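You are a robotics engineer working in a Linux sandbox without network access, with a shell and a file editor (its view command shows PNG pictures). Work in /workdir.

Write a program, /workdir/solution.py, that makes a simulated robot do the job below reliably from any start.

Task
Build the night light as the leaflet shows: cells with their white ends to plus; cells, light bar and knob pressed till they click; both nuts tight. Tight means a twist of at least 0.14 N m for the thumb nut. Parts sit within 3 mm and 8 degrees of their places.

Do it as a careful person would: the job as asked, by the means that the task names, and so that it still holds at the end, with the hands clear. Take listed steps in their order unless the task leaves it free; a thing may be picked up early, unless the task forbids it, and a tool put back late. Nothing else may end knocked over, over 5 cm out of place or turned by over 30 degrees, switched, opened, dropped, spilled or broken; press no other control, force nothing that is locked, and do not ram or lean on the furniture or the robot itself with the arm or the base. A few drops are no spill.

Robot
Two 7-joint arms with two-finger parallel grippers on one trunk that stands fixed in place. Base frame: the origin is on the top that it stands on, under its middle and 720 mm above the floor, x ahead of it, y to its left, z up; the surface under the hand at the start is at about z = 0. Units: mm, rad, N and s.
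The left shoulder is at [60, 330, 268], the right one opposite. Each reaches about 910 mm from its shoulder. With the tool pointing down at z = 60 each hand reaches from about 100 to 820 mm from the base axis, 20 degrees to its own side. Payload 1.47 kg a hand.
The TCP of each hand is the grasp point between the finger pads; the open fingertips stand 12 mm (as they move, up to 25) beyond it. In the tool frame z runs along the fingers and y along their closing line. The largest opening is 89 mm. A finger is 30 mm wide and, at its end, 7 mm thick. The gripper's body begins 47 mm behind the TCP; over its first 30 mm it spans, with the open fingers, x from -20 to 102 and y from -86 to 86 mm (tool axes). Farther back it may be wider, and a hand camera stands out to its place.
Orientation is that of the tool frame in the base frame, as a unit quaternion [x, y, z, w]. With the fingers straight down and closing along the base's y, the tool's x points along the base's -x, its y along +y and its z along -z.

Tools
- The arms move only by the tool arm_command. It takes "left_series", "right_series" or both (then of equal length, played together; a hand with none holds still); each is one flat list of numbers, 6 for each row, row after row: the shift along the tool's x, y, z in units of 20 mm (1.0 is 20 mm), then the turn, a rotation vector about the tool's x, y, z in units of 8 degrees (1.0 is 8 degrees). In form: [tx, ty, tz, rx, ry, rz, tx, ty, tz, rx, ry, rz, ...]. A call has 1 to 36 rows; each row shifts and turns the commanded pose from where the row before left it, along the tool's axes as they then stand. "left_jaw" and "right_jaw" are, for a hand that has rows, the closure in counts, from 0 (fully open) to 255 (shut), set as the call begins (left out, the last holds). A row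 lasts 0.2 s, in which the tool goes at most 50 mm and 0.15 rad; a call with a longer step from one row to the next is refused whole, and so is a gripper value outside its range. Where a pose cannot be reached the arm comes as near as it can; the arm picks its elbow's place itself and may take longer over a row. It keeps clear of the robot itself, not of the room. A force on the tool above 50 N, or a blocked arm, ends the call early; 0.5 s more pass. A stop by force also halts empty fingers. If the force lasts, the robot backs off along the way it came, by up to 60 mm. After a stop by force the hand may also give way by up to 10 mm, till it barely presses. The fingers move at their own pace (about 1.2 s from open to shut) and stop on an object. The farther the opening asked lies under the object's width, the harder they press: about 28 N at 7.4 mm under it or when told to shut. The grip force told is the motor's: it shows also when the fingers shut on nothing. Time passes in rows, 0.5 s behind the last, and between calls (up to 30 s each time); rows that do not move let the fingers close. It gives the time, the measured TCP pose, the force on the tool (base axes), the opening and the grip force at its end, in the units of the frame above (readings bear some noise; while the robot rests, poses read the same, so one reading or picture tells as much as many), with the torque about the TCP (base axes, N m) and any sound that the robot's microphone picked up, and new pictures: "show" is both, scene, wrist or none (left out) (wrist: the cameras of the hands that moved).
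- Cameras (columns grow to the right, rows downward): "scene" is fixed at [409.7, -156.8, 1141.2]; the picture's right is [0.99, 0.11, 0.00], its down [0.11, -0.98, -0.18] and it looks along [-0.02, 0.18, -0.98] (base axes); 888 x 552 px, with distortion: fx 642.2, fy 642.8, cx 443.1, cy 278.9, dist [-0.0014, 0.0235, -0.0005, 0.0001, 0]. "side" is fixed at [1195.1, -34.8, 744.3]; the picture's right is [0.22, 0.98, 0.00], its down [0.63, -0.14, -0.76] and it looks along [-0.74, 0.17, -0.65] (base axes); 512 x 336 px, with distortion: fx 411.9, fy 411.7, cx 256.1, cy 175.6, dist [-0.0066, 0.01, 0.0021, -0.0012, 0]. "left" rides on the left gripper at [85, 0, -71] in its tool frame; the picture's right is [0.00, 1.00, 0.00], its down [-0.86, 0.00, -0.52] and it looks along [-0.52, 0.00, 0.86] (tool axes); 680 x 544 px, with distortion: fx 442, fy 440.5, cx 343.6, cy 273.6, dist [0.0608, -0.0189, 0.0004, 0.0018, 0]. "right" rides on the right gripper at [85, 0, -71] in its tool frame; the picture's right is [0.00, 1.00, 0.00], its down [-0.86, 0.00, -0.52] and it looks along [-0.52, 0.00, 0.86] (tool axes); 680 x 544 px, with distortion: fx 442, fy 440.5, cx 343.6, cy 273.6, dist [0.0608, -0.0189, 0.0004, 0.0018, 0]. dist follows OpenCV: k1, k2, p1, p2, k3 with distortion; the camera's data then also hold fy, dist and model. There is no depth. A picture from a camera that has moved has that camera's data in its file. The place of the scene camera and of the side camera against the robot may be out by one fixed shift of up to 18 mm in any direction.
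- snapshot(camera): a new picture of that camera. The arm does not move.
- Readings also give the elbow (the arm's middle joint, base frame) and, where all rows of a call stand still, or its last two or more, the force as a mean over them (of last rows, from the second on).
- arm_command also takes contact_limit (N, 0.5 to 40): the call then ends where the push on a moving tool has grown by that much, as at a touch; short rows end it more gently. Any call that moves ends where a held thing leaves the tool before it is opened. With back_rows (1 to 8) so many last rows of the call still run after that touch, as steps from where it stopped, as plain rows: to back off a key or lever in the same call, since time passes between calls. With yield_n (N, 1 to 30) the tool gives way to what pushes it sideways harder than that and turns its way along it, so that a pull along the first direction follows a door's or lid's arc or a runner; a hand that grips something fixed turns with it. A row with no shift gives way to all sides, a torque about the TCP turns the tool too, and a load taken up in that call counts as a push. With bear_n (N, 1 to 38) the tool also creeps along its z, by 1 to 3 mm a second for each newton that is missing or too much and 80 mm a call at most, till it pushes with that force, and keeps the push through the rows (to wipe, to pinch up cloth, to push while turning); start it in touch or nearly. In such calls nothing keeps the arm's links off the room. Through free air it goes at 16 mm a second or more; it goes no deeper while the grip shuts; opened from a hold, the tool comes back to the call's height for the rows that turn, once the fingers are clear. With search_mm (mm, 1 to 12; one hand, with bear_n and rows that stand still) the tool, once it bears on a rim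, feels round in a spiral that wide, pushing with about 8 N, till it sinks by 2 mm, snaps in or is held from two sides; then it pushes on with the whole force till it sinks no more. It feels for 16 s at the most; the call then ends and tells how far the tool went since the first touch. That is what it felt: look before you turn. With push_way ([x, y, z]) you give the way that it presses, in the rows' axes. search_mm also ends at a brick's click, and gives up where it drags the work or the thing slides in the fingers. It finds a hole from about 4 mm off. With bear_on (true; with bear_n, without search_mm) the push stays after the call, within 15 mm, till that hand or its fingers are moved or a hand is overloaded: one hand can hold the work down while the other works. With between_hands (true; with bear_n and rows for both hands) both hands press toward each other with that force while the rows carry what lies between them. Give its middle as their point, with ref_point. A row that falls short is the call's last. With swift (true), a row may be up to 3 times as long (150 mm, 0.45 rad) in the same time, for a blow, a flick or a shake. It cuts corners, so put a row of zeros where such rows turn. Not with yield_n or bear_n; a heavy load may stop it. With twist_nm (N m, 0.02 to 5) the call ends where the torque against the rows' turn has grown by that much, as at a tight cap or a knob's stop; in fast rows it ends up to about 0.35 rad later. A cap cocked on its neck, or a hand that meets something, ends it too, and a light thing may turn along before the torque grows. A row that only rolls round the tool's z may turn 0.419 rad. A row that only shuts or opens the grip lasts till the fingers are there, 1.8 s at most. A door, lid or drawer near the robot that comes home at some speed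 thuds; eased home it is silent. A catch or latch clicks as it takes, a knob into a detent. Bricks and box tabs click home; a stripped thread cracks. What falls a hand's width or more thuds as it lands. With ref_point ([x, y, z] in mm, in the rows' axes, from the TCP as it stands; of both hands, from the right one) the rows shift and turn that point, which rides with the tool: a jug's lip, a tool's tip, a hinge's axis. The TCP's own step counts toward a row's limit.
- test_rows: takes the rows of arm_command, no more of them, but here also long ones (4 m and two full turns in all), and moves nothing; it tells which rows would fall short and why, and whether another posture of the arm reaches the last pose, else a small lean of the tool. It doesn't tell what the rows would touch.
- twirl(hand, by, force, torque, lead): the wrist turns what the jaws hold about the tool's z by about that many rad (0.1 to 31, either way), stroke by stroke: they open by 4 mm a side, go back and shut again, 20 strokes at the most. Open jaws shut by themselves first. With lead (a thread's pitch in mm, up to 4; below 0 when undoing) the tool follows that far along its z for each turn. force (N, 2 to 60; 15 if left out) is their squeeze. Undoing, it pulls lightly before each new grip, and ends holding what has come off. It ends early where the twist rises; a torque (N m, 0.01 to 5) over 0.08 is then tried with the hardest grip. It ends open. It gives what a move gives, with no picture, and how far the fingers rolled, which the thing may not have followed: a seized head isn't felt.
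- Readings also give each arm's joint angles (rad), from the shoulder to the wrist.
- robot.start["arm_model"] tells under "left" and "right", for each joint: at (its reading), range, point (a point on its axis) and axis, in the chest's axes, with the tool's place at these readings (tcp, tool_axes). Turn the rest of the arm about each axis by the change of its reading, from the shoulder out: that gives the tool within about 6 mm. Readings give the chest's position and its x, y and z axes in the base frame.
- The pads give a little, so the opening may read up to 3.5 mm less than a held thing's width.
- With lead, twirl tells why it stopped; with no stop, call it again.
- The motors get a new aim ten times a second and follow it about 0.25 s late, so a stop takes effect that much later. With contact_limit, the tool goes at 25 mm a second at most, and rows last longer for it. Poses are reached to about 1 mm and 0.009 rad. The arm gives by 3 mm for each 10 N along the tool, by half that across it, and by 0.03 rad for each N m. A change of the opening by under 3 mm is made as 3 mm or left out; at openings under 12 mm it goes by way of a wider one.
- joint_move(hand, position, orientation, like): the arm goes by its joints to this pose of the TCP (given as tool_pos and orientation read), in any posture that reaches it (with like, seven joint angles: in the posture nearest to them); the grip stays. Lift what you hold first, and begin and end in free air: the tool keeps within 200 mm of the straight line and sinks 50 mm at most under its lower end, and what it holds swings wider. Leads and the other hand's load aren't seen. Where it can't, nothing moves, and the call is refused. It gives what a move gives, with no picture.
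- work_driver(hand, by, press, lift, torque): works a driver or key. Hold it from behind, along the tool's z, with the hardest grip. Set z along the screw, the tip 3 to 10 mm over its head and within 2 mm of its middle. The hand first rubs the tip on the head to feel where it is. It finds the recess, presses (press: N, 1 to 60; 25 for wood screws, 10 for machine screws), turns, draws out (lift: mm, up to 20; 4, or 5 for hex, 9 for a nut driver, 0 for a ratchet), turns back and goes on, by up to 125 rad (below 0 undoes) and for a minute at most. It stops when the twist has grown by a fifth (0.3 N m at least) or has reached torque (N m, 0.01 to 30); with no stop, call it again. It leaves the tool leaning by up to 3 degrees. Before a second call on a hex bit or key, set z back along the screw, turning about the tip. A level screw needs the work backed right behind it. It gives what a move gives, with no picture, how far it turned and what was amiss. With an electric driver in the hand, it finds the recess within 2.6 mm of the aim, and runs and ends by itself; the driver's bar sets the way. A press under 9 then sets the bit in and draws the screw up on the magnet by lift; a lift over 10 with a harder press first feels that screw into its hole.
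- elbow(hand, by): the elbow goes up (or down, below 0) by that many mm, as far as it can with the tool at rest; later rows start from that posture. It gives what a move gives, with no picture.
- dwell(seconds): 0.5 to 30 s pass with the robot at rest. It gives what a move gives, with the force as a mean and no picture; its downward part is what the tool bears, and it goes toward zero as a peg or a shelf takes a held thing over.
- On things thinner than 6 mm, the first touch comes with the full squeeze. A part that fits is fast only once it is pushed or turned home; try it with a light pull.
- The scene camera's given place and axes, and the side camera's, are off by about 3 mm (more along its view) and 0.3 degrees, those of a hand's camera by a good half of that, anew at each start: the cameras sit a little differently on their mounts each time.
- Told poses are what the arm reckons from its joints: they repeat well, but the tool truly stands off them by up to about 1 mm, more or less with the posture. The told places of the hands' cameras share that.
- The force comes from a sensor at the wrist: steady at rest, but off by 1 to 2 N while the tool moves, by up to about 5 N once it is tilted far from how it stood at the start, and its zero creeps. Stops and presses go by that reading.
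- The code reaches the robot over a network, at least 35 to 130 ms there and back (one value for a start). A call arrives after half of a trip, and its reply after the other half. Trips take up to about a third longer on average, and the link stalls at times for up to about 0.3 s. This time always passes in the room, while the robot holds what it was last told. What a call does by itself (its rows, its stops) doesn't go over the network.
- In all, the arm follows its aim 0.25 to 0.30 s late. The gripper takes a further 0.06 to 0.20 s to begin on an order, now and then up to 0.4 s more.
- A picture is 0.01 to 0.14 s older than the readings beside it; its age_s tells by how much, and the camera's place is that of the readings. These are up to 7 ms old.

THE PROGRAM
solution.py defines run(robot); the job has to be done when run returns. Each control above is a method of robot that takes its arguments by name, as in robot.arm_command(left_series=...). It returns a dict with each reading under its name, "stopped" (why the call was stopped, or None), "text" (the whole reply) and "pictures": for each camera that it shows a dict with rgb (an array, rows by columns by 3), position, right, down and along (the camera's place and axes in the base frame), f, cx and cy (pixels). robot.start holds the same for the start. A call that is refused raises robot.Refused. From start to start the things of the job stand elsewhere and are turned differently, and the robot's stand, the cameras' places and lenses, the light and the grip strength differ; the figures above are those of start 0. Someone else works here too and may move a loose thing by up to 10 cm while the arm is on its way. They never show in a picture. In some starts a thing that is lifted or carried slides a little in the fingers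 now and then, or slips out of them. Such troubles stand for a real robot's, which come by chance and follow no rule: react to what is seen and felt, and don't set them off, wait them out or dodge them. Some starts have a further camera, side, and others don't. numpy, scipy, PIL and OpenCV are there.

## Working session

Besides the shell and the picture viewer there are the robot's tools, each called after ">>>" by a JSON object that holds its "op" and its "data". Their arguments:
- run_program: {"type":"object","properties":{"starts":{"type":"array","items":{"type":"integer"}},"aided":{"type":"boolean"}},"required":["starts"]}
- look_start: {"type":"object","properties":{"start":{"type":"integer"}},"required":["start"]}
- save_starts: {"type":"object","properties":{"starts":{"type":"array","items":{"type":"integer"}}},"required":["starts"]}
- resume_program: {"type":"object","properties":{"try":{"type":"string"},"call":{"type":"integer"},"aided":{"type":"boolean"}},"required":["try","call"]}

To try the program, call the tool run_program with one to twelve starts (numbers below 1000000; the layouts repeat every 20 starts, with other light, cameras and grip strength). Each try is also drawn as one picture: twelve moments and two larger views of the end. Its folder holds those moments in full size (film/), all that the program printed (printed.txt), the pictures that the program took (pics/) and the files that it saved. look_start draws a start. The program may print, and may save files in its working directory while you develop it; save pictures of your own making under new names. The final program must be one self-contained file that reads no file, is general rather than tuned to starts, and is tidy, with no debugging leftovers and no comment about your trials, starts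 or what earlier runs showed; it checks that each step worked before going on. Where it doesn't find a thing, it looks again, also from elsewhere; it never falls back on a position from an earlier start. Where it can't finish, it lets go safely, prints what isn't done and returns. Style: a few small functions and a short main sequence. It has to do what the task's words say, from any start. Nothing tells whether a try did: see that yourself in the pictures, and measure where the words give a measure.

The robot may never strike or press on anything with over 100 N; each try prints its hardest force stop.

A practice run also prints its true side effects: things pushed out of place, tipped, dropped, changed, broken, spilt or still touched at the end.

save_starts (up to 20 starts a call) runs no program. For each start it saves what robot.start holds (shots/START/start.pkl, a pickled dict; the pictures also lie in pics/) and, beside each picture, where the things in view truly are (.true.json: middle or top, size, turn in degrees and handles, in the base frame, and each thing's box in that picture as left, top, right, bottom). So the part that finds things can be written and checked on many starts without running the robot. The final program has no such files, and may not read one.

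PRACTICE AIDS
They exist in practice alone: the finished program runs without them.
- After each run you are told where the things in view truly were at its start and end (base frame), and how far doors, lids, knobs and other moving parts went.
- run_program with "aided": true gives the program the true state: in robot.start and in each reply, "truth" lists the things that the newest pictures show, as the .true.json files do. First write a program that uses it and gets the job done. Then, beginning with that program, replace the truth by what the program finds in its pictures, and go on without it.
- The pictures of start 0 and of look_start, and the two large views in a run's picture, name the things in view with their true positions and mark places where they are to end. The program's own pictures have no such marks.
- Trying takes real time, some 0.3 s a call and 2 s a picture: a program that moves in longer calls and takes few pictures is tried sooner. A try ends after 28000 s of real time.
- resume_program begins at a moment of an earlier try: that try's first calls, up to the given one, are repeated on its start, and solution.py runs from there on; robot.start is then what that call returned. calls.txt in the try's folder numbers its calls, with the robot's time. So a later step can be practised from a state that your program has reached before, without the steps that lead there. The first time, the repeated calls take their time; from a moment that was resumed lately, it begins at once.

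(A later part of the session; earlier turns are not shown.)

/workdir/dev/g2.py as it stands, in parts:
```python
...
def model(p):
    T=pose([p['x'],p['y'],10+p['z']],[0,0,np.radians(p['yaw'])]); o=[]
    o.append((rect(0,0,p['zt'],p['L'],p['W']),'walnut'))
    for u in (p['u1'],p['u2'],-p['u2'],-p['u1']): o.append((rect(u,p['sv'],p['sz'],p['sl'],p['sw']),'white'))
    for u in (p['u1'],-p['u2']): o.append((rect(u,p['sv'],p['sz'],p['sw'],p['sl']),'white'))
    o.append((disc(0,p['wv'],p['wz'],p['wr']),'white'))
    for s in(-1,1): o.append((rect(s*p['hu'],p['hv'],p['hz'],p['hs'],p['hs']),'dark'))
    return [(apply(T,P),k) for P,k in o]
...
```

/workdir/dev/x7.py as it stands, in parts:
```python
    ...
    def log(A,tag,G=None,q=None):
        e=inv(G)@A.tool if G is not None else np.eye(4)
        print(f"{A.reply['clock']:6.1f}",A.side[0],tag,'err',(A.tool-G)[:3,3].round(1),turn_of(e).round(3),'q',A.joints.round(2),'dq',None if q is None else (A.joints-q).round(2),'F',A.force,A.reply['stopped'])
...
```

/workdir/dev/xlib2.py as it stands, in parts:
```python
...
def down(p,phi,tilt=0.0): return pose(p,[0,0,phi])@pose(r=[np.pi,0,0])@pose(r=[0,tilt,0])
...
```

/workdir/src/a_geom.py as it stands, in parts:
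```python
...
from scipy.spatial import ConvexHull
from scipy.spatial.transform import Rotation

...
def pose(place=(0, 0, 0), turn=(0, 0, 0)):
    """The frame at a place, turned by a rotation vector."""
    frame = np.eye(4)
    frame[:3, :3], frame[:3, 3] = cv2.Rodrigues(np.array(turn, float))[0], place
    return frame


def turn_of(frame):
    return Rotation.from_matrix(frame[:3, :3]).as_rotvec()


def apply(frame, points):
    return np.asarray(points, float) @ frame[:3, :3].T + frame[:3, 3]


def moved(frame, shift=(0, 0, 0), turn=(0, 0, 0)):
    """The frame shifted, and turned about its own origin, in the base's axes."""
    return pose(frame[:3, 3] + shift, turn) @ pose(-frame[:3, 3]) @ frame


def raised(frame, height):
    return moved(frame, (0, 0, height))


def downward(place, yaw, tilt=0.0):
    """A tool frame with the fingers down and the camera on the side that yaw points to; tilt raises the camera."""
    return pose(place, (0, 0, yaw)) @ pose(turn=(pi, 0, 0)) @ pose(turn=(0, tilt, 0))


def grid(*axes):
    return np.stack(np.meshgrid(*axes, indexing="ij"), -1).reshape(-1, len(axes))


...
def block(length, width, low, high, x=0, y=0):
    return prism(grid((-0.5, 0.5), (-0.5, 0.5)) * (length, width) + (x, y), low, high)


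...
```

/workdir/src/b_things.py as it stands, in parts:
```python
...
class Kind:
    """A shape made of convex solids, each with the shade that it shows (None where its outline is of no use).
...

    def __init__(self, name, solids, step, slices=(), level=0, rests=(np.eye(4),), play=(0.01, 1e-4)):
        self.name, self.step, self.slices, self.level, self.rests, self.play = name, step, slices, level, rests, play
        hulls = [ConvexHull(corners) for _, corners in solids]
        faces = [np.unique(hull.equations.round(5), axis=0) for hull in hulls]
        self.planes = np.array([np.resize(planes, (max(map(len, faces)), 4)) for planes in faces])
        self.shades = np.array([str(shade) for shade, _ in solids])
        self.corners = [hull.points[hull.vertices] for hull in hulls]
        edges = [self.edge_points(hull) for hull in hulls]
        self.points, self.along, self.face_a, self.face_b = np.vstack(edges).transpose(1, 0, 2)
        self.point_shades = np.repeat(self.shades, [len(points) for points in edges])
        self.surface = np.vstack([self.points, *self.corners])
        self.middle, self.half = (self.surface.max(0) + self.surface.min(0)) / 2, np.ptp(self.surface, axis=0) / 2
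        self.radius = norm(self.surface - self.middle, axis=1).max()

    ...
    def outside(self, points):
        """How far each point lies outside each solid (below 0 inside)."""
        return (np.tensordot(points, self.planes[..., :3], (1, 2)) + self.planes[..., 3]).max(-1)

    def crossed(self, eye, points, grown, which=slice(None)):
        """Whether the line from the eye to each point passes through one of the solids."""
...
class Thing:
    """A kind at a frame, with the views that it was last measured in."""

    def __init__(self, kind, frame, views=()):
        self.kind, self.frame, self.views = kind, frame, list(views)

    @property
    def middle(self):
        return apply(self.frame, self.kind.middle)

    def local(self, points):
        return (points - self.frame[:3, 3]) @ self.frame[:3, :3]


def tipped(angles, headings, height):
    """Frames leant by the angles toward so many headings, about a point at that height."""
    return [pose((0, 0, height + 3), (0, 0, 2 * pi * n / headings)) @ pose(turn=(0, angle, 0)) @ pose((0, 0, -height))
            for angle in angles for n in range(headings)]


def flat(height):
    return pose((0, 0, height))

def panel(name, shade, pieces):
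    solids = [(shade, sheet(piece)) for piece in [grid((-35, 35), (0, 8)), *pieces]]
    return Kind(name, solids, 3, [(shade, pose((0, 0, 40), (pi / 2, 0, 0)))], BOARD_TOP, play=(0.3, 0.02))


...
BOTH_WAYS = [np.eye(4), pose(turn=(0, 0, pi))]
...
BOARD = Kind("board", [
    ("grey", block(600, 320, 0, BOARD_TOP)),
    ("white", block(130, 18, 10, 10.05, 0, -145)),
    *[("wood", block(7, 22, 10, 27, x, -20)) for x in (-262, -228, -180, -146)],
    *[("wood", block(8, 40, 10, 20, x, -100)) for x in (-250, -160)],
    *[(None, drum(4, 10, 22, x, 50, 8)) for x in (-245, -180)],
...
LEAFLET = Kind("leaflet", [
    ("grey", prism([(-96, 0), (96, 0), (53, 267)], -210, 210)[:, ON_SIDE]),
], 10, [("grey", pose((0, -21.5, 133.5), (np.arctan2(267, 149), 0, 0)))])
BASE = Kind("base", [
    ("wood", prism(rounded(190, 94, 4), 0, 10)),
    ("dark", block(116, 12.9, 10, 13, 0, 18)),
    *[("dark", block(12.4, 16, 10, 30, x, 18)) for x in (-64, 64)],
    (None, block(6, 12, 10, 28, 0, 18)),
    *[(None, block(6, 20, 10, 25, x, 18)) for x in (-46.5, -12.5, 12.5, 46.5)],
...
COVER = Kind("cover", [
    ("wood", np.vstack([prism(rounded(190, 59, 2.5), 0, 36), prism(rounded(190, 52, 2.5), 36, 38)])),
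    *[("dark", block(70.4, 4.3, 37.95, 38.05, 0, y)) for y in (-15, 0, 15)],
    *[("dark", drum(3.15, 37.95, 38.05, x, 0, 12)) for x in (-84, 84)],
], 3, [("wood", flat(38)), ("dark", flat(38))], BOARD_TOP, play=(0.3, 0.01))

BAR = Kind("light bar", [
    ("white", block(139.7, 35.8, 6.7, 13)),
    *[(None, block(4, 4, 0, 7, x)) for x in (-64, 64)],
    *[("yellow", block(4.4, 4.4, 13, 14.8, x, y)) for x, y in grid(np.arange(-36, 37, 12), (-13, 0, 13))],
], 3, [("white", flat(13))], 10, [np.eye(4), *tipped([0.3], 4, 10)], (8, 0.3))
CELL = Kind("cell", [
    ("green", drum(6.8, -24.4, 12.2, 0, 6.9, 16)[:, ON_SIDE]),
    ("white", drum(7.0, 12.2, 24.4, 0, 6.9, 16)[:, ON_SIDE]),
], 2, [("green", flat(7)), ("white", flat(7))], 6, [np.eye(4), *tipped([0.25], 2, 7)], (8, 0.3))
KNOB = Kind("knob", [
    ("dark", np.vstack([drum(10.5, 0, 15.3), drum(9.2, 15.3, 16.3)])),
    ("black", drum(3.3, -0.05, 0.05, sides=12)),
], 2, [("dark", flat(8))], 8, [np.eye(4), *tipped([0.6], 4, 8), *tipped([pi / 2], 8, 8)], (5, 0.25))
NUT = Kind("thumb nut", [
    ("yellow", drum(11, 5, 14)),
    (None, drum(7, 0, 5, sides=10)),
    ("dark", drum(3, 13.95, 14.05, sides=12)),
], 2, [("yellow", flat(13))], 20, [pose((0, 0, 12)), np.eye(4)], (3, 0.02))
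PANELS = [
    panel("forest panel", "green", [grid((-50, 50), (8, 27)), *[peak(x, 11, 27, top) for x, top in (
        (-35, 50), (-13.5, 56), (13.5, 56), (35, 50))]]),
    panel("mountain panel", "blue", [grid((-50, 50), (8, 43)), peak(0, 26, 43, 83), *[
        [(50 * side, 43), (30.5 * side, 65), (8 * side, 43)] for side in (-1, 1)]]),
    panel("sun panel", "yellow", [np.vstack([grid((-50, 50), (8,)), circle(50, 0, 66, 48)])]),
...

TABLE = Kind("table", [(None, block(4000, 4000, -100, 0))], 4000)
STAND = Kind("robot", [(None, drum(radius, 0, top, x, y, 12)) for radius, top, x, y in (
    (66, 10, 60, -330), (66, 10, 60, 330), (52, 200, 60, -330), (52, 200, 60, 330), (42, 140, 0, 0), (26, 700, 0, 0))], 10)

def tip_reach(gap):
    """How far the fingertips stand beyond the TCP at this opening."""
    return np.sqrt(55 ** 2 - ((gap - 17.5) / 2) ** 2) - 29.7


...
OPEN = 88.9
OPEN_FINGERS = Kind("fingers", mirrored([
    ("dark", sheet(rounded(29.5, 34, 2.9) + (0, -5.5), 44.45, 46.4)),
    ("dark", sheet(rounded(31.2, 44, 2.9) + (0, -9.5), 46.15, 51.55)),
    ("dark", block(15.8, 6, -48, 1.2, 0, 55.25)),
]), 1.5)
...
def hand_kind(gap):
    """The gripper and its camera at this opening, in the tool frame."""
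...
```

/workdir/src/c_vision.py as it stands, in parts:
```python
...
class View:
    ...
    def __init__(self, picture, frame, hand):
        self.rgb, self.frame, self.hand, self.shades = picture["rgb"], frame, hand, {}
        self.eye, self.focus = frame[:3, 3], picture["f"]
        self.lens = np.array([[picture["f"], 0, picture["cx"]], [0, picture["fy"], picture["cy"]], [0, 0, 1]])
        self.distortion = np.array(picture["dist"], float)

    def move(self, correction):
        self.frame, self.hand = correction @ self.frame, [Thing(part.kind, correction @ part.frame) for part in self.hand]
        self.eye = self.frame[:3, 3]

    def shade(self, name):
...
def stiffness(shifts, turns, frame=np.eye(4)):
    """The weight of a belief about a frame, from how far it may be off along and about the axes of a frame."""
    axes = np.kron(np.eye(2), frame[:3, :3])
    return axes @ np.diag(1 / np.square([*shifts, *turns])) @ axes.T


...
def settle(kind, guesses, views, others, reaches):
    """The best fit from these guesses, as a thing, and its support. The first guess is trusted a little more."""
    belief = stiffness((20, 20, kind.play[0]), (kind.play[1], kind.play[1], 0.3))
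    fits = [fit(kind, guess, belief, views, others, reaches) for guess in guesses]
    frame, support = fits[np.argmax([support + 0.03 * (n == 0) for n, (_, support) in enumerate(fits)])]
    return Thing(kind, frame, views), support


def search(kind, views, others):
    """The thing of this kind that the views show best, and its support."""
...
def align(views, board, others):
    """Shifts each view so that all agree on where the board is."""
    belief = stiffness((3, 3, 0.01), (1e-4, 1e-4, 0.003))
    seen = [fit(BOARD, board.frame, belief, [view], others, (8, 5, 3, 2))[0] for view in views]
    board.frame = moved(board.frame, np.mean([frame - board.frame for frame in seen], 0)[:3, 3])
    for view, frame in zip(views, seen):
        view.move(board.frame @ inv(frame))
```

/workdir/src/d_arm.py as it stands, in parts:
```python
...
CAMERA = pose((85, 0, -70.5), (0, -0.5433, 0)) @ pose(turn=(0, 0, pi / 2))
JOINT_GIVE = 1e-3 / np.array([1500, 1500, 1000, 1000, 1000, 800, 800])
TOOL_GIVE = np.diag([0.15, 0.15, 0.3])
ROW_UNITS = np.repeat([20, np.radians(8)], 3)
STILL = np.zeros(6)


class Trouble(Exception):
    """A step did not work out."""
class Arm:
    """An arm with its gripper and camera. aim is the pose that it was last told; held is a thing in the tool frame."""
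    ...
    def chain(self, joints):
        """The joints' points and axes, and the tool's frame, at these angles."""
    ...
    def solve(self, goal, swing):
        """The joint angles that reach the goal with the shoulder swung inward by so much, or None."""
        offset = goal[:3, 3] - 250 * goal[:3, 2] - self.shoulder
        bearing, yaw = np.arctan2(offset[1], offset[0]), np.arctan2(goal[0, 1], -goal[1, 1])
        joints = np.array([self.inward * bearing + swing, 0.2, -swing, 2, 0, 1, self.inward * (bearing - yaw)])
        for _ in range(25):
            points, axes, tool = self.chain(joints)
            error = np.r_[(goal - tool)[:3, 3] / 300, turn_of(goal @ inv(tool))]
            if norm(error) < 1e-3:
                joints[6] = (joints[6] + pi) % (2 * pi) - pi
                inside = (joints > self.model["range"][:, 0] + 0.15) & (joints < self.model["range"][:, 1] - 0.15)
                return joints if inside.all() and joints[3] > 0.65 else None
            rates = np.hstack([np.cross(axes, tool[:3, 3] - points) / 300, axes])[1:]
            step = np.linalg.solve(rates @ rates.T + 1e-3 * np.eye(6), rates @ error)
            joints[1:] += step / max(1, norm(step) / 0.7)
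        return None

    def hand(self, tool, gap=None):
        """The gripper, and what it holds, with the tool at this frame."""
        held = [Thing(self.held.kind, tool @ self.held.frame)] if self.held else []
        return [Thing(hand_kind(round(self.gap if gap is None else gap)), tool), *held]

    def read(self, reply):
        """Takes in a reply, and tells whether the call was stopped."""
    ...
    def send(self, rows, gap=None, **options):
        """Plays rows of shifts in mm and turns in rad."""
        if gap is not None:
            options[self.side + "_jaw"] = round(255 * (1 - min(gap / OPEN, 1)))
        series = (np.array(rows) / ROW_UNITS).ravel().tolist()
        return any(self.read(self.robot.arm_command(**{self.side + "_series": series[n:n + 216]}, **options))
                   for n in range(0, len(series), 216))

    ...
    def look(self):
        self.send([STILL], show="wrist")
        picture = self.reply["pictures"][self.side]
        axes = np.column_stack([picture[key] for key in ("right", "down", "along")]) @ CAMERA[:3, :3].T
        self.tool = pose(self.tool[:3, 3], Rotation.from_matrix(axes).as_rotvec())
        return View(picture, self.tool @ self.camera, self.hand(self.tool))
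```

```bash
cd /workdir
python - <<'E'
p='/workdir/src/d_arm.py'; s=open(p).read()
def rep(a,b):
    global s
    assert a in s,a
    s=s.replace(a,b)
rep('''                inside = (joints > self.model["range"][:, 0] + 0.15) & (joints < self.model["range"][:, 1] - 0.15)
                return joints if inside.all() and joints[3] > 0.65 else None''',
'''                low, high = self.model["range"].T
                return joints if (joints > low + 0.12).all() and (joints < high - 0.12).all() and joints[3] > 0.7 else None''')
rep('''    def hand(self, tool, gap=None):''','''    def links(self, joints):
        """The middles of balls of LINK_RADIUS that cover the arm from the shoulder to the wrist."""
        points, axes, _ = self.chain(joints)
        shoulder, elbow, wrist = points[[1, 3, 5]]
        housing = shoulder + 70 * self.inward * axes[1]
        return np.vstack([shoulder, np.linspace(housing, points[2], 5), np.linspace(elbow, wrist, 6),
                          *(points[n] + np.outer((-45, 45), axes[n]) for n in (3, 5))])

    def hand(self, tool, gap=None):''')
rep('STILL = np.zeros(6)\n','STILL = np.zeros(6)\nLINK_RADIUS = 55\n')
s+='''
    def grip(self, gap):
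        self.send([STILL], gap)

    def reach(self, goal):
        """Moves to a goal close by through free air, and takes out what the arm lags behind."""
        self.move(goal)
        for _ in range(3):
            miss = (goal - self.tool)[:3, 3]
            if norm(miss) > 4:
                raise Trouble("the arm fell short")
            if norm(miss[:2]) > 0.45:
                self.move(moved(self.aim, 0.7 * miss))
        self.zero = self.force

    def touch(self, shift):
        """Moves slowly by the shift, and tells whether the tool met something."""
        return self.move(moved(self.aim, shift), 2, contact_limit=4)

    def push(self, force):
        """Bears straight down with this force, allowing for how the arm gives."""
        points, axes, tool = self.chain(self.joints)
        rates = np.cross(axes, tool[:3, 3] - points)
        give = rates.T * JOINT_GIVE @ rates + tool[:3, :3] @ TOOL_GIVE @ tool[:3, :3].T
        self.move(moved(self.aim, give @ (self.force - self.zero - (0, 0, force))), 1.5)

    def roll(self, angle, step=0.4, pitch=0, **options):
        """Turns the tool about its own axis, as a thread of that pitch would, and tells whether it was stopped."""
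        count, advance = int(abs(angle) / step) + 1, (0, 0, pitch * angle / (2 * pi))
        self.aim = self.aim @ pose(advance, (0, 0, angle))
        return self.send([np.r_[advance, 0, 0, angle] / count] * count, **options)
'''
open(p,'w').write(s)
p='/workdir/src/b_things.py'; s=open(p).read()
rep('[(-96, 0), (96, 0), (53, 267)]','[(-96, 0), (96, 0), (55, 267), (53, 267)]')
rep('(52, 200, 60, -330), (52, 200, 60, 330)','(52, 170, 60, -330), (52, 170, 60, 330)')
rep('''TABLE = Kind(''','''UNSEEN = Kind("unseen", [(None, block(800, 1200, 0, 270, 515))], 20)
TABLE = Kind(''')
rep('''    def __init__(self, kind, frame, views=()):
        self.kind, self.frame, self.views = kind, frame, list(views)
''','''    def __init__(self, kind, frame=np.eye(4)):
        self.kind, self.frame = kind, frame
''')
rep('"""A kind at a frame, with the views that it was last measured in."""','"""A kind at a frame."""')
rep('''        return (points - self.frame[:3, 3]) @ self.frame[:3, :3]
''','''        return (points - self.frame[:3, 3]) @ self.frame[:3, :3]

    def room_to(self, other, limit):
        """How far it is from another thing, up to the limit (below 0 where they overlap)."""
        if norm(self.middle - other.middle) < self.kind.radius + other.kind.radius + limit:
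            for one, two in ((self, other), (other, self)):
                points = two.local(apply(one.frame, one.kind.surface))
                near = (abs(points - two.kind.middle) < two.kind.half + limit).all(1)
                limit = two.kind.outside(points[near]).min(initial=limit)
        return limit
''')
rep('''rests=(np.eye(4),), play=(0.01, 1e-4))''','''rests=(np.eye(4),), play=(0.5, 1e-4))''')
rep('BOARD_TOP, play=(0.3, 0.02))','BOARD_TOP, play=(0.5, 0.02))'); rep('BOARD_TOP, play=(0.3, 0.01))','BOARD_TOP, play=(0.5, 0.01))')
open(p,'w').write(s)
p='/workdir/src/c_vision.py'; s=open(p).read()
rep('return Thing(kind, frame, views), support','return Thing(kind, frame), support')
open(p,'w').write(s)
p='/workdir/src/a_geom.py'; s=open(p).read()
rep('''def grid(*axes):''','''def lean_of(frame):
    """The angle between the frame's z axis and straight up."""
    return np.arccos(np.clip(frame[2, 2], -1, 1))


def levelled(frame, axis):
    """The frame turned about its x or z axis (0 or 2) until its y axis is level and the remaining one points upward."""
    turns = [pose(turn=np.eye(3)[axis] * angle) for angle in np.arange(0, 2 * pi, 0.02)]
    return frame @ max(turns, key=lambda turn: (frame @ turn)[2, 2 - axis])


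def grid(*axes):''')
rep('from scipy.spatial.transform','from scipy.spatial.distance import cdist\nfrom scipy.spatial.transform')
open(p,'w').write(s)
E
cat > src/e_bench.py <<'E'


# ------------------------------------------------------------------------------------------------------------- bench

SURE = 0.55
SURVEY_SPOTS = [(230, 130, 430), (520, 150, 380)]
LOOSE = [COVER, *PANELS, BAR, NUT, NUT, CELL, CELL, KNOB]


class Bench:
    """The two arms, the things known to be on the table, and those among them that are built together."""

    def __init__(self, robot):
        self.arms, self.out = [Arm(robot, "right"), Arm(robot, "left")], None
        self.things, self.built = [Thing(TABLE), Thing(STAND), Thing(UNSEEN)], []

    def others(self, *things):
        return [thing for thing in self.things if thing not in things]

    def loose(self, kind):
        return [thing for thing in self.others(*self.built[1:]) if thing.kind is kind]

    def room(self, parts, limit, *ignored):
        """How far the parts are from the things on the table, up to the limit."""
        for part, thing in product(parts, self.others(*ignored)):
            limit = part.room_to(thing, limit)
        return limit

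    def link_room(self, arm, joints):
        """How far the arm's links are from the tall things."""
        tall = [apply(thing.frame, thing.kind.surface) for thing in self.things if thing.kind.radius > 200]
        return cdist(arm.links(joints), np.vstack(tall)).min() - LINK_RADIUS

    def posture(self, arm, tool):
        """Joint angles that reach the tool frame with the links clear, or None."""
        best, most = None, 8
        for swing in (0, 0.3, 0.6, 0.9, 1.2, -0.3):
            joints = arm.solve(tool, swing)
            room = -1 if joints is None else self.link_room(arm, joints)
            if room > most:
                best, most = joints, room
            if most > 35 or (best is None and joints is None and swing > 0):
                break
        return best

    def is_clear(self, arm, start, end, margins):
        for joints in np.linspace(start, end, int(abs(end - start).max() / 0.06) + 3)[1:-1]:
            if self.room(arm.hand(arm.chain(joints)[2]), margins[0]) < margins[0] or self.link_room(arm, joints) < margins[1]:
                return False
        return True

    def route(self, arm, goal):
        """Postures that lead to the goal clear of everything: up, across and down."""
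        ends = [arm.joints, self.posture(arm, goal)]
        if ends[1] is None:
            raise Trouble("a pose is out of reach")
        margins = (min(self.room(arm.hand(arm.chain(joints)[2]), 15) for joints in ends) - 2,
                   min(20, *(self.link_room(arm, joints) for joints in ends)) - 3)
        floor = 100 if norm((goal - arm.tool)[:2, 3]) > 80 else 0
        stops = [[self.posture(arm, raised(frame, max(lift, floor - frame[2, 3]))) for lift in (40, 90, 160, 240, 330)]
                 for frame in (arm.tool, goal)]
        for options, joints, frame in zip(stops, ends, (arm.tool, goal)):
            options.insert(0, joints if frame[2, 3] >= floor else None)
        for first, second in sorted(product(range(6), repeat=2), key=sum):
            route = [ends[0], stops[0][first], stops[1][second], ends[1]]
            if all(joints is not None for joints in route) and all(
                    self.is_clear(arm, route[n], route[n + 1], margins) for n in (1, 0, 2)):
                return route
        raise Trouble("no clear way was found")

    def follow(self, arm, goal):
        route = self.route(arm, goal)
        steps = [joints for start, end in zip(route, route[1:]) if start is not end
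                 for joints in np.linspace(start, end, int(abs(end - start)[:6].max() / 0.8) + 2)[1:]]
        for joints in steps[:-1]:
            arm.swing(joints, arm.chain(joints)[2])
        arm.swing(steps[-1], goal)

    def park(self, arm):
        self.follow(arm, downward((260, -470 * arm.inward, 420), -0.6 * arm.inward))
        self.out = None

    def travel(self, arm, goal):
        """Takes the tool to the goal, with the other arm out of the way."""
        if self.out not in (None, arm):
            self.park(self.out)
        self.out = arm
        self.follow(arm, goal)

    def survey(self, turn=0.0):
        """Views of the whole table from high up, by the cameras of the empty hands."""
        views = []
        for arm in (arm for arm in self.arms if not arm.held):
            own = []
            for x, y, z in SURVEY_SPOTS:
                self.travel(arm, downward((x + 40 * abs(turn), -y * arm.inward, z), turn * arm.inward, 0.54))
                if arm.gap < OPEN - 1:
                    arm.grip(OPEN)
                own.append(arm.look())
            if arm.camera is CAMERA:
                arm.calibrate(own)
            views += own
        return views

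    def take_stock(self):
        """Finds the board, the leaflet and all parts."""
        for arm in self.arms:
            arm.move(raised(arm.tool, max(0, 380 - arm.tool[2, 3])), 30)
        self.park(self.arms[1])
        views, unseen = self.survey(), self.things.pop()
        for kind in (BOARD, LEAFLET, BASE, *LOOSE):
            self.things.append(search(kind, views, self.things)[0])
            if kind is BOARD:
                align(views, self.things[-1], self.things[:-1])
        self.board = self.loose(BOARD)[0]

    def viewpoint(self, thing, earlier):
        """The best arm and tool frame for a close look at the thing, from another side than the earlier views."""
        options = []
        for arm, extra, tilt, yaw in product(self.arms, (0, 70, 150), (0, -0.3, 0.3), np.arange(12) * pi / 6):
            distance = 150 + thing.kind.radius + extra
            tool = downward(thing.middle, yaw, tilt) @ pose(-apply(CAMERA, (0, 0, distance)))
            alike = max([0, *(-view.frame[:3, 0] @ -tool[:3, 1] for view in earlier)])
            cost = extra / 70 + 2 * abs(tilt) + 6 * alike + 2 * (arm is not self.out) + norm(turn_of(inv(arm.tool) @ tool)) / 3
            options += [] if arm.held else [(cost, arm, tool)]
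        best = (99, None, None)
        for cost, arm, tool in sorted(options, key=lambda option: option[0]):
            if cost < best[0] and self.room(arm.hand(tool), 20) >= 20 and self.posture(arm, tool) is not None:
                eye, points = apply(tool, CAMERA[:3, 3]), apply(thing.frame, thing.kind.surface[::7])
                hidden = np.any([other.kind.crossed(other.local(eye), other.local(points), -1)
                                 for other in self.others(thing, *self.built)], 0)
                best = min(best, (cost + 6 * hidden.mean(), arm, tool), key=lambda option: option[0])
        if best[1] is None:
            raise Trouble(f"the {thing.kind.name} cannot be looked at")
        return best[1:]

    def look_at(self, thing, views):
        arm, tool = self.viewpoint(thing, views)
        self.travel(arm, tool)
        return [*views, arm.look()]

    def refit(self, thing, views, guesses=(), reaches=(5, 3, 1.5, 0.8)):
        """Measures the thing anew, and tells whether the views show it. What is built together moves together."""
        found, support = settle(thing.kind, [thing.frame, *guesses], views, self.others(thing), reaches)
        if support > SURE:
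            change = found.frame @ inv(thing.frame)
            for part in self.built if thing in self.built else [thing]:
                part.frame = change @ part.frame
        return support > SURE

    def measure(self, thing):
        """Looks at the thing from two sides or more; returns the views, and whether they show it."""
        views = self.look_at(thing, self.look_at(thing, []))
        seen = self.refit(thing, views, rest_guesses(thing))
        if thing.kind in (KNOB, NUT) and lean_of(thing.frame) > 0.25:
            views = self.look_at(thing, self.look_at(thing, views))
            seen = self.refit(thing, views, rest_guesses(thing))
        for other in self.others(thing, *self.built):
            if other.kind in (BOARD, BAR, CELL, KNOB) and other.room_to(thing, 40) < 40:
                self.refit(other, views)
        return views, seen

    def locate(self, thing):
        """Measures the thing; where it is not seen, searches for it nearby and then all over the table."""
        decoys = []
        for attempt in range(6):
            views, seen = self.measure(thing)
            if seen:
                return
            decoys.append(Thing(thing.kind, thing.frame))
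            found, support = search(thing.kind, views, self.others(thing))
            if support < SURE or attempt % 2:
                views = self.survey((0.5, -0.5, 0)[attempt % 3])
                found, support = search(thing.kind, views, self.others(thing) + decoys[1:])
            thing.frame = found.frame
        raise Trouble(f"the {thing.kind.name} was not found")


def rest_guesses(thing):
    """Other ways in which the thing may lie on its spot."""
    if thing.kind not in (CELL, KNOB, NUT, BAR):
        return []
    heading = np.arctan2(-thing.frame[0, 1], thing.frame[1, 1])
    rests = [pose(turn=(0, 0, heading + flip)) @ rest for rest in thing.kind.rests for flip in (0, pi)[:1 + (thing.kind is CELL)]]
    return [moved(rest, thing.middle - apply(rest, thing.kind.middle)) for rest in rests]
E
cat >> src/d_arm.py <<'E'

    def calibrate(self, views):
        """Corrects the camera's place on the hand from where the open fingers show in these views."""
        tools = [view.hand[0].frame for view in views]
        for view, tool in zip(views, tools):
            view.frame, view.hand = CAMERA, []
        fingers, _ = fit(OPEN_FINGERS, np.eye(4), stiffness((3, 3, 3), (1e-5,) * 3), views, [], (5, 4, 3, 2, 1, 0.6))
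        self.camera = moved(CAMERA, -fingers[:3, 3])
        for view, tool in zip(views, tools):
            view.frame, view.hand = tool @ self.camera, self.hand(tool)
E
python - <<'E'
p='/workdir/src/c_vision.py'; s=open(p).read()
def rep(a,b):
    global s
    assert a in s,a
    s=s.replace(a,b)
rep('''        self.eye, self.focus = frame[:3, 3], picture["f"]
''','''        self.focus = picture["f"]
''')
rep('''    def move(self, correction):
        self.frame, self.hand = correction @ self.frame, [Thing(part.kind, correction @ part.frame) for part in self.hand]
        self.eye = self.frame[:3, 3]
''','''    @property
    def eye(self):
        return self.frame[:3, 3]

    def move(self, correction):
        self.frame, self.hand = correction @ self.frame, [Thing(part.kind, correction @ part.frame) for part in self.hand]
''')
open(p,'w').write(s)
E
cat > src/f_steps.py <<'E'


# ---------------------------------------------------------------------------------------------------------- handling

class Handling:
    """How a kind of part is taken and put in: its width, its grips with their costs, and the turns that leave it the same.

    entry is how far above its seat it may first meet something; slack is how far above the seat it rests when put in.
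    """

    def __init__(self, width, height, beyond, entry, slack, turns, offsets=(0,), tilts=(0,), rolls=(0,)):
        self.width, self.entry, self.slack, self.turns = width, entry, slack, turns
        self.grips = [(abs(offset) / 15 + 4 * abs(tilt) + 3 * abs(roll), downward((0, 0, height), yaw, tilt) @ pose(
            turn=(roll, 0, 0)) @ pose((offset, 0, beyond + 0.27 * width * abs(roll) - tip_reach(width))))
            for yaw, offset, tilt, roll in product((0, pi), offsets, tilts, rolls)]


ROUND = [pose(turn=(0, 0, angle)) for angle in np.arange(12) * pi / 6]
ROLLED = [pose((0, 0, 6.9), (angle, 0, 0)) @ pose((0, 0, -6.9)) for angle in (0, -0.2, 0.2, -0.4, 0.4)]
HANDLING = {
    CELL: Handling(13.8, 6.9, 3.5, 13, 8.5, ROLLED, (0, -7, 7, -14, 14, -21, 21), (0, -0.15, 0.15, -0.35, 0.35)),
    BAR: Handling(35.8, 9.9, 4.3, 8, 6, BOTH_WAYS, (0, -15, 15, -30, 30), (0, -0.15, 0.15), (0, -0.2, 0.2, -0.4, 0.4)),
    COVER: Handling(59, 26, 10, 49, 2, BOTH_WAYS, (0, -15, 15)),
    NUT: Handling(22, 9.5, 4.5, 11, 7, ROUND, (0,)),
    KNOB: Handling(21, 9, 4, 11, 5, ROUND, (0,)),
    **{kind: Handling(4, height, 5, 9, 2.5, [np.eye(4)]) for kind, height in zip(PANELS, (23, 66, 96))},
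}


def rate_tool(bench, arm, tool, gap, *ignored):
    """The cost of having the tool at this frame: for being near things and for leaning. None where it would collide."""
    hand = Thing(hand_kind(round(gap)), tool)
    room = min(bench.room([hand], 4, *ignored), bench.room([Thing(hand.kind, tool @ pose((0, 0, -20)))], 4, *ignored))
    return None if room < 0.3 else (4 - room) ** 2 / 3 + 2 * (pi - lean_of(tool))


def rate_reach(bench, arm, tool):
    """The cost of the posture that reaches the tool frame, or None if there is none."""
    postures = [bench.posture(arm, frame) for frame in (tool, raised(tool, 60))]
    if any(joints is None for joints in postures):
        return None
    return max(0, 1.5 - postures[0][3]) * 3 + max(0, postures[0][3] - 2.8) * 10 + abs(postures[0][6]) / 5


def cheapest(bench, tools, gap, *ignored):
    """For each arm, the cost and the index of the cheapest among these tool frames."""
    rated = [(rate_tool(bench, None, tool, gap, *ignored), n) for n, tool in enumerate(tools)]
    best = {arm: (np.inf, None) for arm in bench.arms}
    for (cost, n), arm in product(sorted(pair for pair in rated if pair[0] is not None), bench.arms):
        extra = rate_reach(bench, arm, tools[n]) if cost < best[arm][0] else None
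        if extra is not None:
            best[arm] = min(best[arm], (cost + extra, n))
    return best


def plan_grip(bench, thing, target):
    """The best arm, opening, grip and frames of the part for taking it and for putting it at the target."""
    handling, best = HANDLING[thing.kind], (np.inf,)
    frames = [thing.frame @ turn for turn in handling.turns]
    targets = [target @ turn for turn in handling.turns]
    options = [(cost + extra, handling.width + play, grip) for cost, grip in handling.grips for play, extra in ((13, 0), (7, 1.5))]
    for cost, gap, grip in sorted(options, key=lambda option: option[0]):
        if cost > best[0]:
            break
        takes = cheapest(bench, [frame @ grip for frame in frames], gap, thing)
        if min(takes.values())[0] + cost < best[0]:
            puts = cheapest(bench, [raised(frame, handling.slack) @ grip for frame in targets], handling.width + 7, thing)
            for arm in bench.arms:
                total = cost + takes[arm][0] + puts[arm][0] + 0.7 * (arm is not bench.out)
                if total < best[0]:
                    best = (total, arm, gap, grip, handling.turns[takes[arm][1]], handling.turns[puts[arm][1]])
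    return best[1:]


def pick(bench, thing, arm, gap, grip, turn):
    """Takes the thing after a last look at it, and lifts it."""
    handling = HANDLING[thing.kind]
    bench.travel(arm, thing.frame @ turn @ grip @ pose((0, 0, -45)))
    arm.grip(gap)
    belief, view = stiffness((3, 3, 0.5), (0.01, 0.01, 0.03)), arm.look()
    frame, support = fit(thing.kind, thing.frame, belief, [view], bench.others(thing))
    if support < SURE - 0.15:
        raise Trouble(f"the {thing.kind.name} is not where it was")
    thing.frame, goal = frame, frame @ turn @ grip
    arm.reach(goal @ pose((0, 0, -handling.entry - 8 if thing.kind is not COVER else -28)))
    if arm.touch((goal - arm.aim)[:3, 3] * abs(goal[:3, 2]).round()):
        arm.move(raised(arm.aim, 0.7))
    short = (inv(arm.tool) @ goal)[2, 3]
    if short < 3:
        arm.grip(0)
    if short >= 3 or not -4 < arm.gap - handling.width < 3:
        arm.grip(gap)
        arm.move(goal @ pose((0, 0, -45)))
        raise Trouble(f"the {thing.kind.name} was not caught")
    in_hand = inv(arm.tool) @ thing.frame @ turn
    arm.held = Thing(thing.kind, moved(in_hand, (0, -apply(in_hand, thing.kind.middle)[1], 0)))
    bench.things.remove(thing)
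    arm.move(raised(arm.aim, 20), 4)
    arm.move(raised(arm.aim, 30))


def refit_held(bench, arm, view):
    """Measures how the part sits in the fingers."""
    kind, tool = arm.held.kind, view.hand[0].frame
    belief, held = stiffness((3, 0.4, 1.5), (0.1 if kind is BAR else 0.005, 0.03, 0.004), tool), view.hand.pop()
    frame, support = fit(kind, held.frame, belief, [view], [], (4, 2.5, 1.5, 0.8))
    view.hand.append(Thing(kind, frame))
    arm.held.frame = inv(tool) @ frame
    return support


def put(bench, arm, anchor, seat):
    """Lowers the held part into its seat, which is given in the anchor's frame, and leaves it gripped."""
    handling = HANDLING[arm.held.kind]

    def goal(height):
        return raised(anchor.frame @ seat @ inv(arm.held.frame), height)

    def aside():
        options = [goal(handling.entry + 30) @ pose((0, side, 0)) for side in (-45, 45)]
        return max(options, key=lambda tool: (bench.posture(arm, tool) is not None, bench.room(arm.hand(tool), 20),
                                              anchor.local(tool[:3, 3])[1]))

    bench.travel(arm, aside())
    views = [arm.look()]
    refit_held(bench, arm, views[0])
    if not bench.refit(anchor, views, reaches=(8, 5, 3, 1.5, 0.8)):
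        raise Trouble("the base is not where it was")
    for offset in [(0, 0), (1, 0), (-1, 0), (0, 1), (0, -1), (2, 0), (-2, 0)]:
        bench.travel(arm, goal(handling.entry + 12))
        views = [views[0], arm.look()]
        refit_held(bench, arm, views[1])
        bench.refit(anchor, views, reaches=(2, 1.5, 0.8))
        arm.reach(goal(handling.entry + 2) @ pose((*offset, 0)))
        for _ in range(3):
            if arm.touch((0, 0, (goal(-3) - arm.tool)[2, 3])):
                arm.push(4)
            if (arm.tool - goal(0))[2, 3] < handling.slack:
                return
        arm.move(raised(arm.aim, handling.entry + 8), 4)
    raise Trouble(f"the {arm.held.kind.name} does not go in")


def release(bench, arm, frame):
    """Opens the fingers a little and draws them back; the part is taken to be at the frame."""
    thing, arm.held = Thing(arm.held.kind, frame), None
    arm.grip(max(HANDLING[thing.kind].width + 8, 14))
    arm.move(arm.aim @ pose((0, 0, -55)))
    bench.things.append(thing)
    return thing


def press(bench, arm, thing):
    """Presses the part home with shut fingers, and tells whether it clicked."""
    top = np.r_[thing.middle[:2], apply(thing.frame, thing.kind.surface)[:, 2].max() + tip_reach(0)]
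    tool, clicks = downward(top, np.arctan2(arm.aim[0, 1], -arm.aim[1, 1])), arm.clicks
    arm.grip(0)
    arm.reach(raised(tool, HANDLING[thing.kind].slack + 5))
    arm.touch((0, 0, -HANDLING[thing.kind].slack - 8))
    for force in range(5, 45, 5):
        arm.push(force)
        if arm.clicks > clicks and force >= 20:
            break
    arm.push(0)
    arm.move(raised(tool, 45))
    return arm.clicks > clicks


def tighten(bench, arm):
    """Screws the gripped nut down stroke by stroke, and pulls it tight while bearing on it to hold the base still."""
    for _ in range(16):
        arm.push(3)
        if arm.roll(2 - arm.inward * arm.joints[6], 0.25, 0.8, twist_nm=0.05):
            break
        held, arm.held = arm.held, None
        arm.push(0)
        arm.grip(31)
        arm.roll(-2 - arm.inward * arm.joints[6])
        arm.grip(0)
        arm.held = held
    for force in (8, 15, 20):
        arm.push(force)
    tight = arm.roll(0.7, 0.02, 0.8, twist_nm=0.2)
    arm.push(0)
    return tight


# --------------------------------------------------------------------------------------------------------------- job

STEPS = [
    (CELL, BASE, (29.5, 18, 14.1)), (CELL, BASE, (-29.5, 18, 14.1)), (BAR, BASE, (0, 18, 23)), (COVER, BASE, (0, 18, 10)),
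    (NUT, BASE, (-84, 18, 48)), (NUT, BASE, (84, 18, 48)), (KNOB, BASE, (0, -30, 14)),
    *[(kind, COVER, (0, y, 30)) for kind, y in zip(PANELS, (-15, 0, 15))],
]


def install(bench, kind, anchor, seat):
    thing = max(bench.loose(kind), key=lambda thing: thing.middle[2])
    bench.locate(thing)
    if kind in (CELL, KNOB, NUT):
        thing.frame = moved(levelled(thing.frame, 0 if kind is CELL else 2), thing.middle - apply(
            levelled(thing.frame, 0 if kind is CELL else 2), kind.middle))
    plan = plan_grip(bench, thing, anchor.frame @ seat)
    if not plan:
        raise Trouble(f"no grip was found for the {kind.name}")
    arm, gap, grip, take, turn = plan
    pick(bench, thing, arm, gap, grip, take)
    put(bench, arm, anchor, seat @ turn)
    done = tighten(bench, arm) if kind is NUT else True
    thing = release(bench, arm, anchor.frame @ seat)
    if kind in (CELL, BAR, KNOB):
        done = press(bench, arm, thing)
    if not done:
        raise Trouble(f"the {kind.name} is not home")
    bench.built.append(thing)


def run(robot):
    bench = Bench(robot)
    bench.take_stock()
    bench.built = bench.loose(BASE)
    bench.locate(bench.built[0])
    for kind, anchor_kind, place in STEPS:
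        anchor = next(thing for thing in bench.built if thing.kind is anchor_kind)
        for attempt in range(3):
            try:
                install(bench, kind, anchor, pose(place))
                break
            except Trouble as trouble:
                print(trouble)
                if bench.out.held:
                    return
        else:
            return
    bench.park(bench.out)
E
cat > dev/dbg.py <<'E'


# ---- debugging appendix (not part of the final program)
import time as _time, traceback as _tb, pickle as _pk
_LOG = open("log.txt", "w", buffering=1)
_S = dict(calls=0, clock=0.0, truth={}, views=[], t0=_time.time())
_NAMES = {'board': 'board', 'leaflet': 'leaflet', 'base': 'light base', 'light bar': 'bar', 'thumb nut': 'nut'}
def _f(a, n=1): return '[' + ' '.join(f'{x:.{n}f}' for x in np.ravel(a)) + ']'
def _log(*a): print(f"#{_S['calls']} {_S['clock']:.0f}s", *a, file=_LOG)
def _fr(kind, F): return f"{_f(apply(F, kind.middle))} yaw {np.degrees(np.arctan2(-F[0,1], F[1,1])):.1f} lean {np.degrees(lean_of(F)):.1f}"
def _vs(kind, F):
    c = [t for t in _S['truth'].get(_NAMES.get(kind.name, kind.name), [])]
    if not c: return ''
    t = min(c, key=lambda t: norm(t['centre'] - apply(F, kind.middle)))
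    return f" | true {t['centre']} yaw {t['yaw']} tilt {t['tilt']} d {_f(apply(F, kind.middle) - t['centre'])}"
class _Robot:
    def __init__(s, robot): s.r = robot; s.start = robot.start; s.note(robot.start)
    def note(s, r):
        _S['clock'] = r.get('clock', _S['clock'])
        for k in ('board', 'leaflet', 'light base', 'cover', 'bar', 'nut', 'cell', 'knob', 'forest panel', 'mountain panel', 'sun panel'):
            c = [t for t in r.get('truth', []) if k in t['name'].replace('night light kit', 'kit')]
            if c: _S['truth'][k] = c
    def __getattr__(s, name):
        def call(**k):
            _S['calls'] += 1
            try: r = getattr(s.r, name)(**k)
            except s.r.Refused as e:
                _log('REFUSED', name, e); raise
            s.note(r)
            x = ' | '.join(l for l in r['text'].split('\n') if l and not l.startswith(('left_', 'right_', 'chest', 'clock', 'left joints', 'right joints', 'picture')))
            if x and (r['stopped'] or 'heard' in x or 'reach' in x): _log('    >>', x[:200])
            return r
        return s.r.Refused if name == 'Refused' else call
def _wrap(owner, name, after):
    g = globals(); f = g[name] if owner is None else getattr(owner, name)
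    def w(*a, **k):
        t = _time.process_time(); r = f(*a, **k); m = after(r, *a, **k)
        dt = _time.process_time() - t
        if m: _log(m + (f' ({dt:.0f} cpu)' if dt > 3 else ''))
        return r
    if owner is None: g[name] = w
    else: setattr(owner, name, w)
def _st(a): return f"{a.side[0]} {_f(a.tool[:3,3])} gap {a.gap} F {_f(a.force - a.zero)} Mz {a.moment[2]}"
_wrap(None, 'search', lambda r, kind, views, others: f"search {kind.name} {r[1]:.2f} {_fr(kind, r[0].frame)}{_vs(kind, r[0].frame)}")
_settle = settle
def settle(kind, guesses, views, others, reaches):
    r = _settle(kind, guesses, views, others, reaches); _S['support'] = r[1]; _S['found'] = r[0].frame; return r
_wrap(Bench, 'refit', lambda r, b, t, views, *a, **k: f"  refit {t.kind.name} n{len(views)} {_S['support']:.2f} {_fr(t.kind, _S['found'])}{_vs(t.kind, _S['found'])}")
_fit = fit
def fit(*a, **k):
    r = _fit(*a, **k); _S['fit'] = r; return r
_wrap(None, 'refit_held', lambda r, b, a, v: f"  held {r:.2f} in tool {_f(a.held.middle)} turn {_f(np.degrees(turn_of(a.held.frame @ inv(_S['held0']))))} {_fr(a.held.kind, v.hand[1].frame)}{_vs(a.held.kind, v.hand[1].frame)}")
_wrap(None, 'plan_grip', lambda r, b, t, *a: f"plan {t.kind.name}: " + (f"{r[0].side} gap {r[1]} grip {_f(r[2][:3,3])} z {_f(r[2][:3,2],2)} tool z {_f((t.frame @ r[3] @ r[2])[:3,2],2)}" if r else 'none'))
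def _picked(r, b, t, a, *x):
    _S['held0'] = a.held.frame; return f"picked {t.kind.name} last look {_S['fit'][1]:.2f} {_fr(t.kind, t.frame)} in tool {_f(a.held.middle)} gap {a.gap}"
_wrap(None, 'pick', _picked)
_wrap(Bench, 'follow', lambda r, b, a, g: f"   go {a.side[0]} {_f(g[:3,3],0)} q {_f(a.joints)} links {b.link_room(a, a.joints):.0f}")
_wrap(Arm, 'reach', lambda r, a, g: f"   reach err {_f((a.tool - g)[:3,3])} {_st(a)}")
_wrap(Arm, 'touch', lambda r, a, s: f"   touch {r} {_st(a)}")
_wrap(Arm, 'push', lambda r, a, f: f"   push {f} {_st(a)}")
_wrap(Arm, 'roll', lambda r, a, ang, *x, **k: f"   roll {ang:.2f} {r} j7 {a.joints[6]} {_st(a)}")
_wrap(Arm, 'calibrate', lambda r, a, v: f"calibrate {_f((a.camera - CAMERA)[:3,3], 2)} {_S['fit'][1]:.2f}")
_wrap(None, 'install', lambda r, b, k, *a: f"=== DONE {k.name}")
def _looked(v, a):
    _S['views'].append(dict(call=_S['calls'], side=a.side, frame=v.frame, tool=a.tool, gap=a.gap, held=a.held and (a.held.kind.name, a.held.frame),
        things=[(t.kind.name, t.frame) for t in _S['bench'].things], truth=a.reply.get('truth')))
    _pk.dump(_S['views'], open('views.pkl', 'wb'))
_wrap(Arm, 'look', _looked)
_wrap(Bench, '__init__', lambda r, b, robot: _S.update(bench=b))
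_Ti = Trouble.__init__
def _ti(s, m): _log('!!! TROUBLE', m); _Ti(s, m)
Trouble.__init__ = _ti
_run = run
def run(robot):
    try: _run(_Robot(robot))
    except Exception:
        _log(_tb.format_exc()); print('CRASH', _tb.format_exc()[-300:])
    _log(f'END real {_time.time() - _S["t0"]:.0f} cpu {_time.process_time():.0f}')
E
cat > mk.sh <<'E'
#!/bin/bash
cd /workdir
if [ "$1" = final ]; then cat src/*.py > solution.py; else cat src/*.py dev/dbg.py $1 > solution.py; fi
python -m pyflakes solution.py 2>/dev/null; python -c "import ast;ast.parse(open('solution.py').read())"; wc -l solution.py
E
chmod +x mk.sh; ./mk.sh
```

```text
1148 solution.py
```

```bash
cd /workdir; wc -l src/*; cat > lg.sh <<'E'
#!/bin/bash
# lg.sh RUNPREFIX [grep -v pattern]
for d in /workdir/runs/$1*; do echo "== $d"; grep -Ev "${2:-^$}" $d/log.txt | cut -c1-${3:-220}; done
E
chmod +x lg.sh
```

```text
   90 src/a_geom.py
  195 src/b_things.py
  213 src/c_vision.py
  152 src/d_arm.py
  185 src/e_bench.py
  235 src/f_steps.py
 1070 total
```

>>> {"op": "run_program", "data": {"starts": [12,13], "aided": true}}

```text
start 12: the program ran to its end; ended at 3 s after 2 calls; force stops 0; side effects: none; picture: runs/010_start12/film.png
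truly, at the start (base frame, mm): slotted cover middle [385.0, 100.0, 29.0], turned 90.0 degrees; forest panel middle [580.0, 305.0, 38.0], turned 90.0 degrees; mountain panel middle [495.0, 305.0, 52.0], turned 90.0 degrees; sun panel middle [408.0, 305.0, 68.0], turned 90.0 degrees; battery cell middle [473.0, -215.0, 7.0], turned -174.0 degrees; battery cell middle [691.0, -139.0, 7.0], turned -91.0 degrees; light bar middle [653.0, 120.0, 12.0], turned 54.0 degrees; thumb nut middle [440.0, -145.0, 29.0], turned 90.0 degrees; thumb nut middle [440.0, -80.0, 29.0], turned 90.0 degrees; dimmer knob middle [349.0, -108.0, 18.0], turned 125.0 degrees; night light base middle [520.0, 100.0, 39.0], turned 90.0 degrees; night light kit board middle [490.0, 100.0, 14.0], turned 90.0 degrees; night light leaflet middle [204.0, 47.0, 133.0], turned 89.0 degrees
truly, at the end (base frame, mm): slotted cover middle [385.0, 100.0, 29.0], turned 90.0 degrees; forest panel middle [580.0, 305.0, 38.0], turned 90.0 degrees; mountain panel middle [495.0, 305.0, 52.0], turned 90.0 degrees; sun panel middle [408.0, 305.0, 68.0], turned 90.0 degrees; battery cell middle [473.0, -215.0, 7.0], turned -174.0 degrees; battery cell middle [691.0, -139.0, 7.0], turned -91.0 degrees; light bar middle [653.0, 120.0, 12.0], turned 54.0 degrees; thumb nut middle [440.0, -145.0, 29.0], turned 90.0 degrees; thumb nut middle [440.0, -80.0, 29.0], turned 90.0 degrees; dimmer knob middle [349.0, -108.0, 18.0], turned 125.0 degrees; night light base middle [520.0, 100.0, 39.0], turned 90.0 degrees; night light kit board middle [490.0, 100.0, 14.0], turned 90.0 degrees; night light leaflet middle [204.0, 47.0, 133.0], turned 89.0 degrees
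CRASH cess_time(); r = f(*a, **k); m = after(r, *a, **k)
                                  ~^^^^^^^^^
  File "solution.py", line 722, in follow
    route = self.route(arm, goal)
  File "solution.py", line 706, in route
    raise Trouble("a pose is out of reach")
<run_path>.Trouble: a pose is out of reach

start 13: the program ran to its end; ended at 3 s after 2 calls; force stops 0; side effects: none; picture: runs/010_start13/film.png
truly, at the start (base frame, mm): slotted cover middle [343.0, 81.0, 29.0], turned 45.0 degrees; forest panel middle [626.0, 88.0, 38.0], turned 45.0 degrees; mountain panel middle [566.0, 148.0, 52.0], turned 45.0 degrees; sun panel middle [505.0, 210.0, 68.0], turned 45.0 degrees; battery cell middle [161.0, -218.0, 7.0], turned 79.0 degrees; battery cell middle [317.0, -152.0, 17.0], turned 2.0 degrees; light bar middle [506.0, -129.0, 12.0], turned 85.0 degrees; thumb nut middle [209.0, -131.0, 29.0], turned 45.0 degrees; thumb nut middle [255.0, -85.0, 29.0], turned 45.0 degrees; dimmer knob middle [313.0, -288.0, 18.0], turned -42.0 degrees; night light leaflet middle [218.0, 236.0, 133.0], turned 51.0 degrees; night light kit board middle [417.0, 7.0, 14.0], turned 45.0 degrees; night light base middle [438.0, -14.0, 39.0], turned 45.0 degrees
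truly, at the end (base frame, mm): slotted cover middle [343.0, 81.0, 29.0], turned 45.0 degrees; forest panel middle [626.0, 88.0, 38.0], turned 45.0 degrees; mountain panel middle [566.0, 148.0, 52.0], turned 45.0 degrees; sun panel middle [505.0, 210.0, 68.0], turned 45.0 degrees; battery cell middle [161.0, -218.0, 7.0], turned 79.0 degrees; battery cell middle [317.0, -152.0, 17.0], turned 2.0 degrees; light bar middle [506.0, -129.0, 12.0], turned 85.0 degrees; thumb nut middle [209.0, -131.0, 29.0], turned 45.0 degrees; thumb nut middle [255.0, -85.0, 29.0], turned 45.0 degrees; dimmer knob middle [313.0, -288.0, 18.0], turned -42.0 degrees; night light leaflet middle [218.0, 236.0, 133.0], turned 51.0 degrees; night light base middle [438.0, -14.0, 39.0], turned 45.0 degrees; night light kit board middle [417.0, 7.0, 14.0], turned 45.0 degrees
CRASH cess_time(); r = f(*a, **k); m = after(r, *a, **k)
                                  ~^^^^^^^^^
  File "solution.py", line 722, in follow
    route = self.route(arm, goal)
  File "solution.py", line 706, in route
    raise Trouble("a pose is out of reach")
<run_path>.Trouble: a pose is out of reach
```

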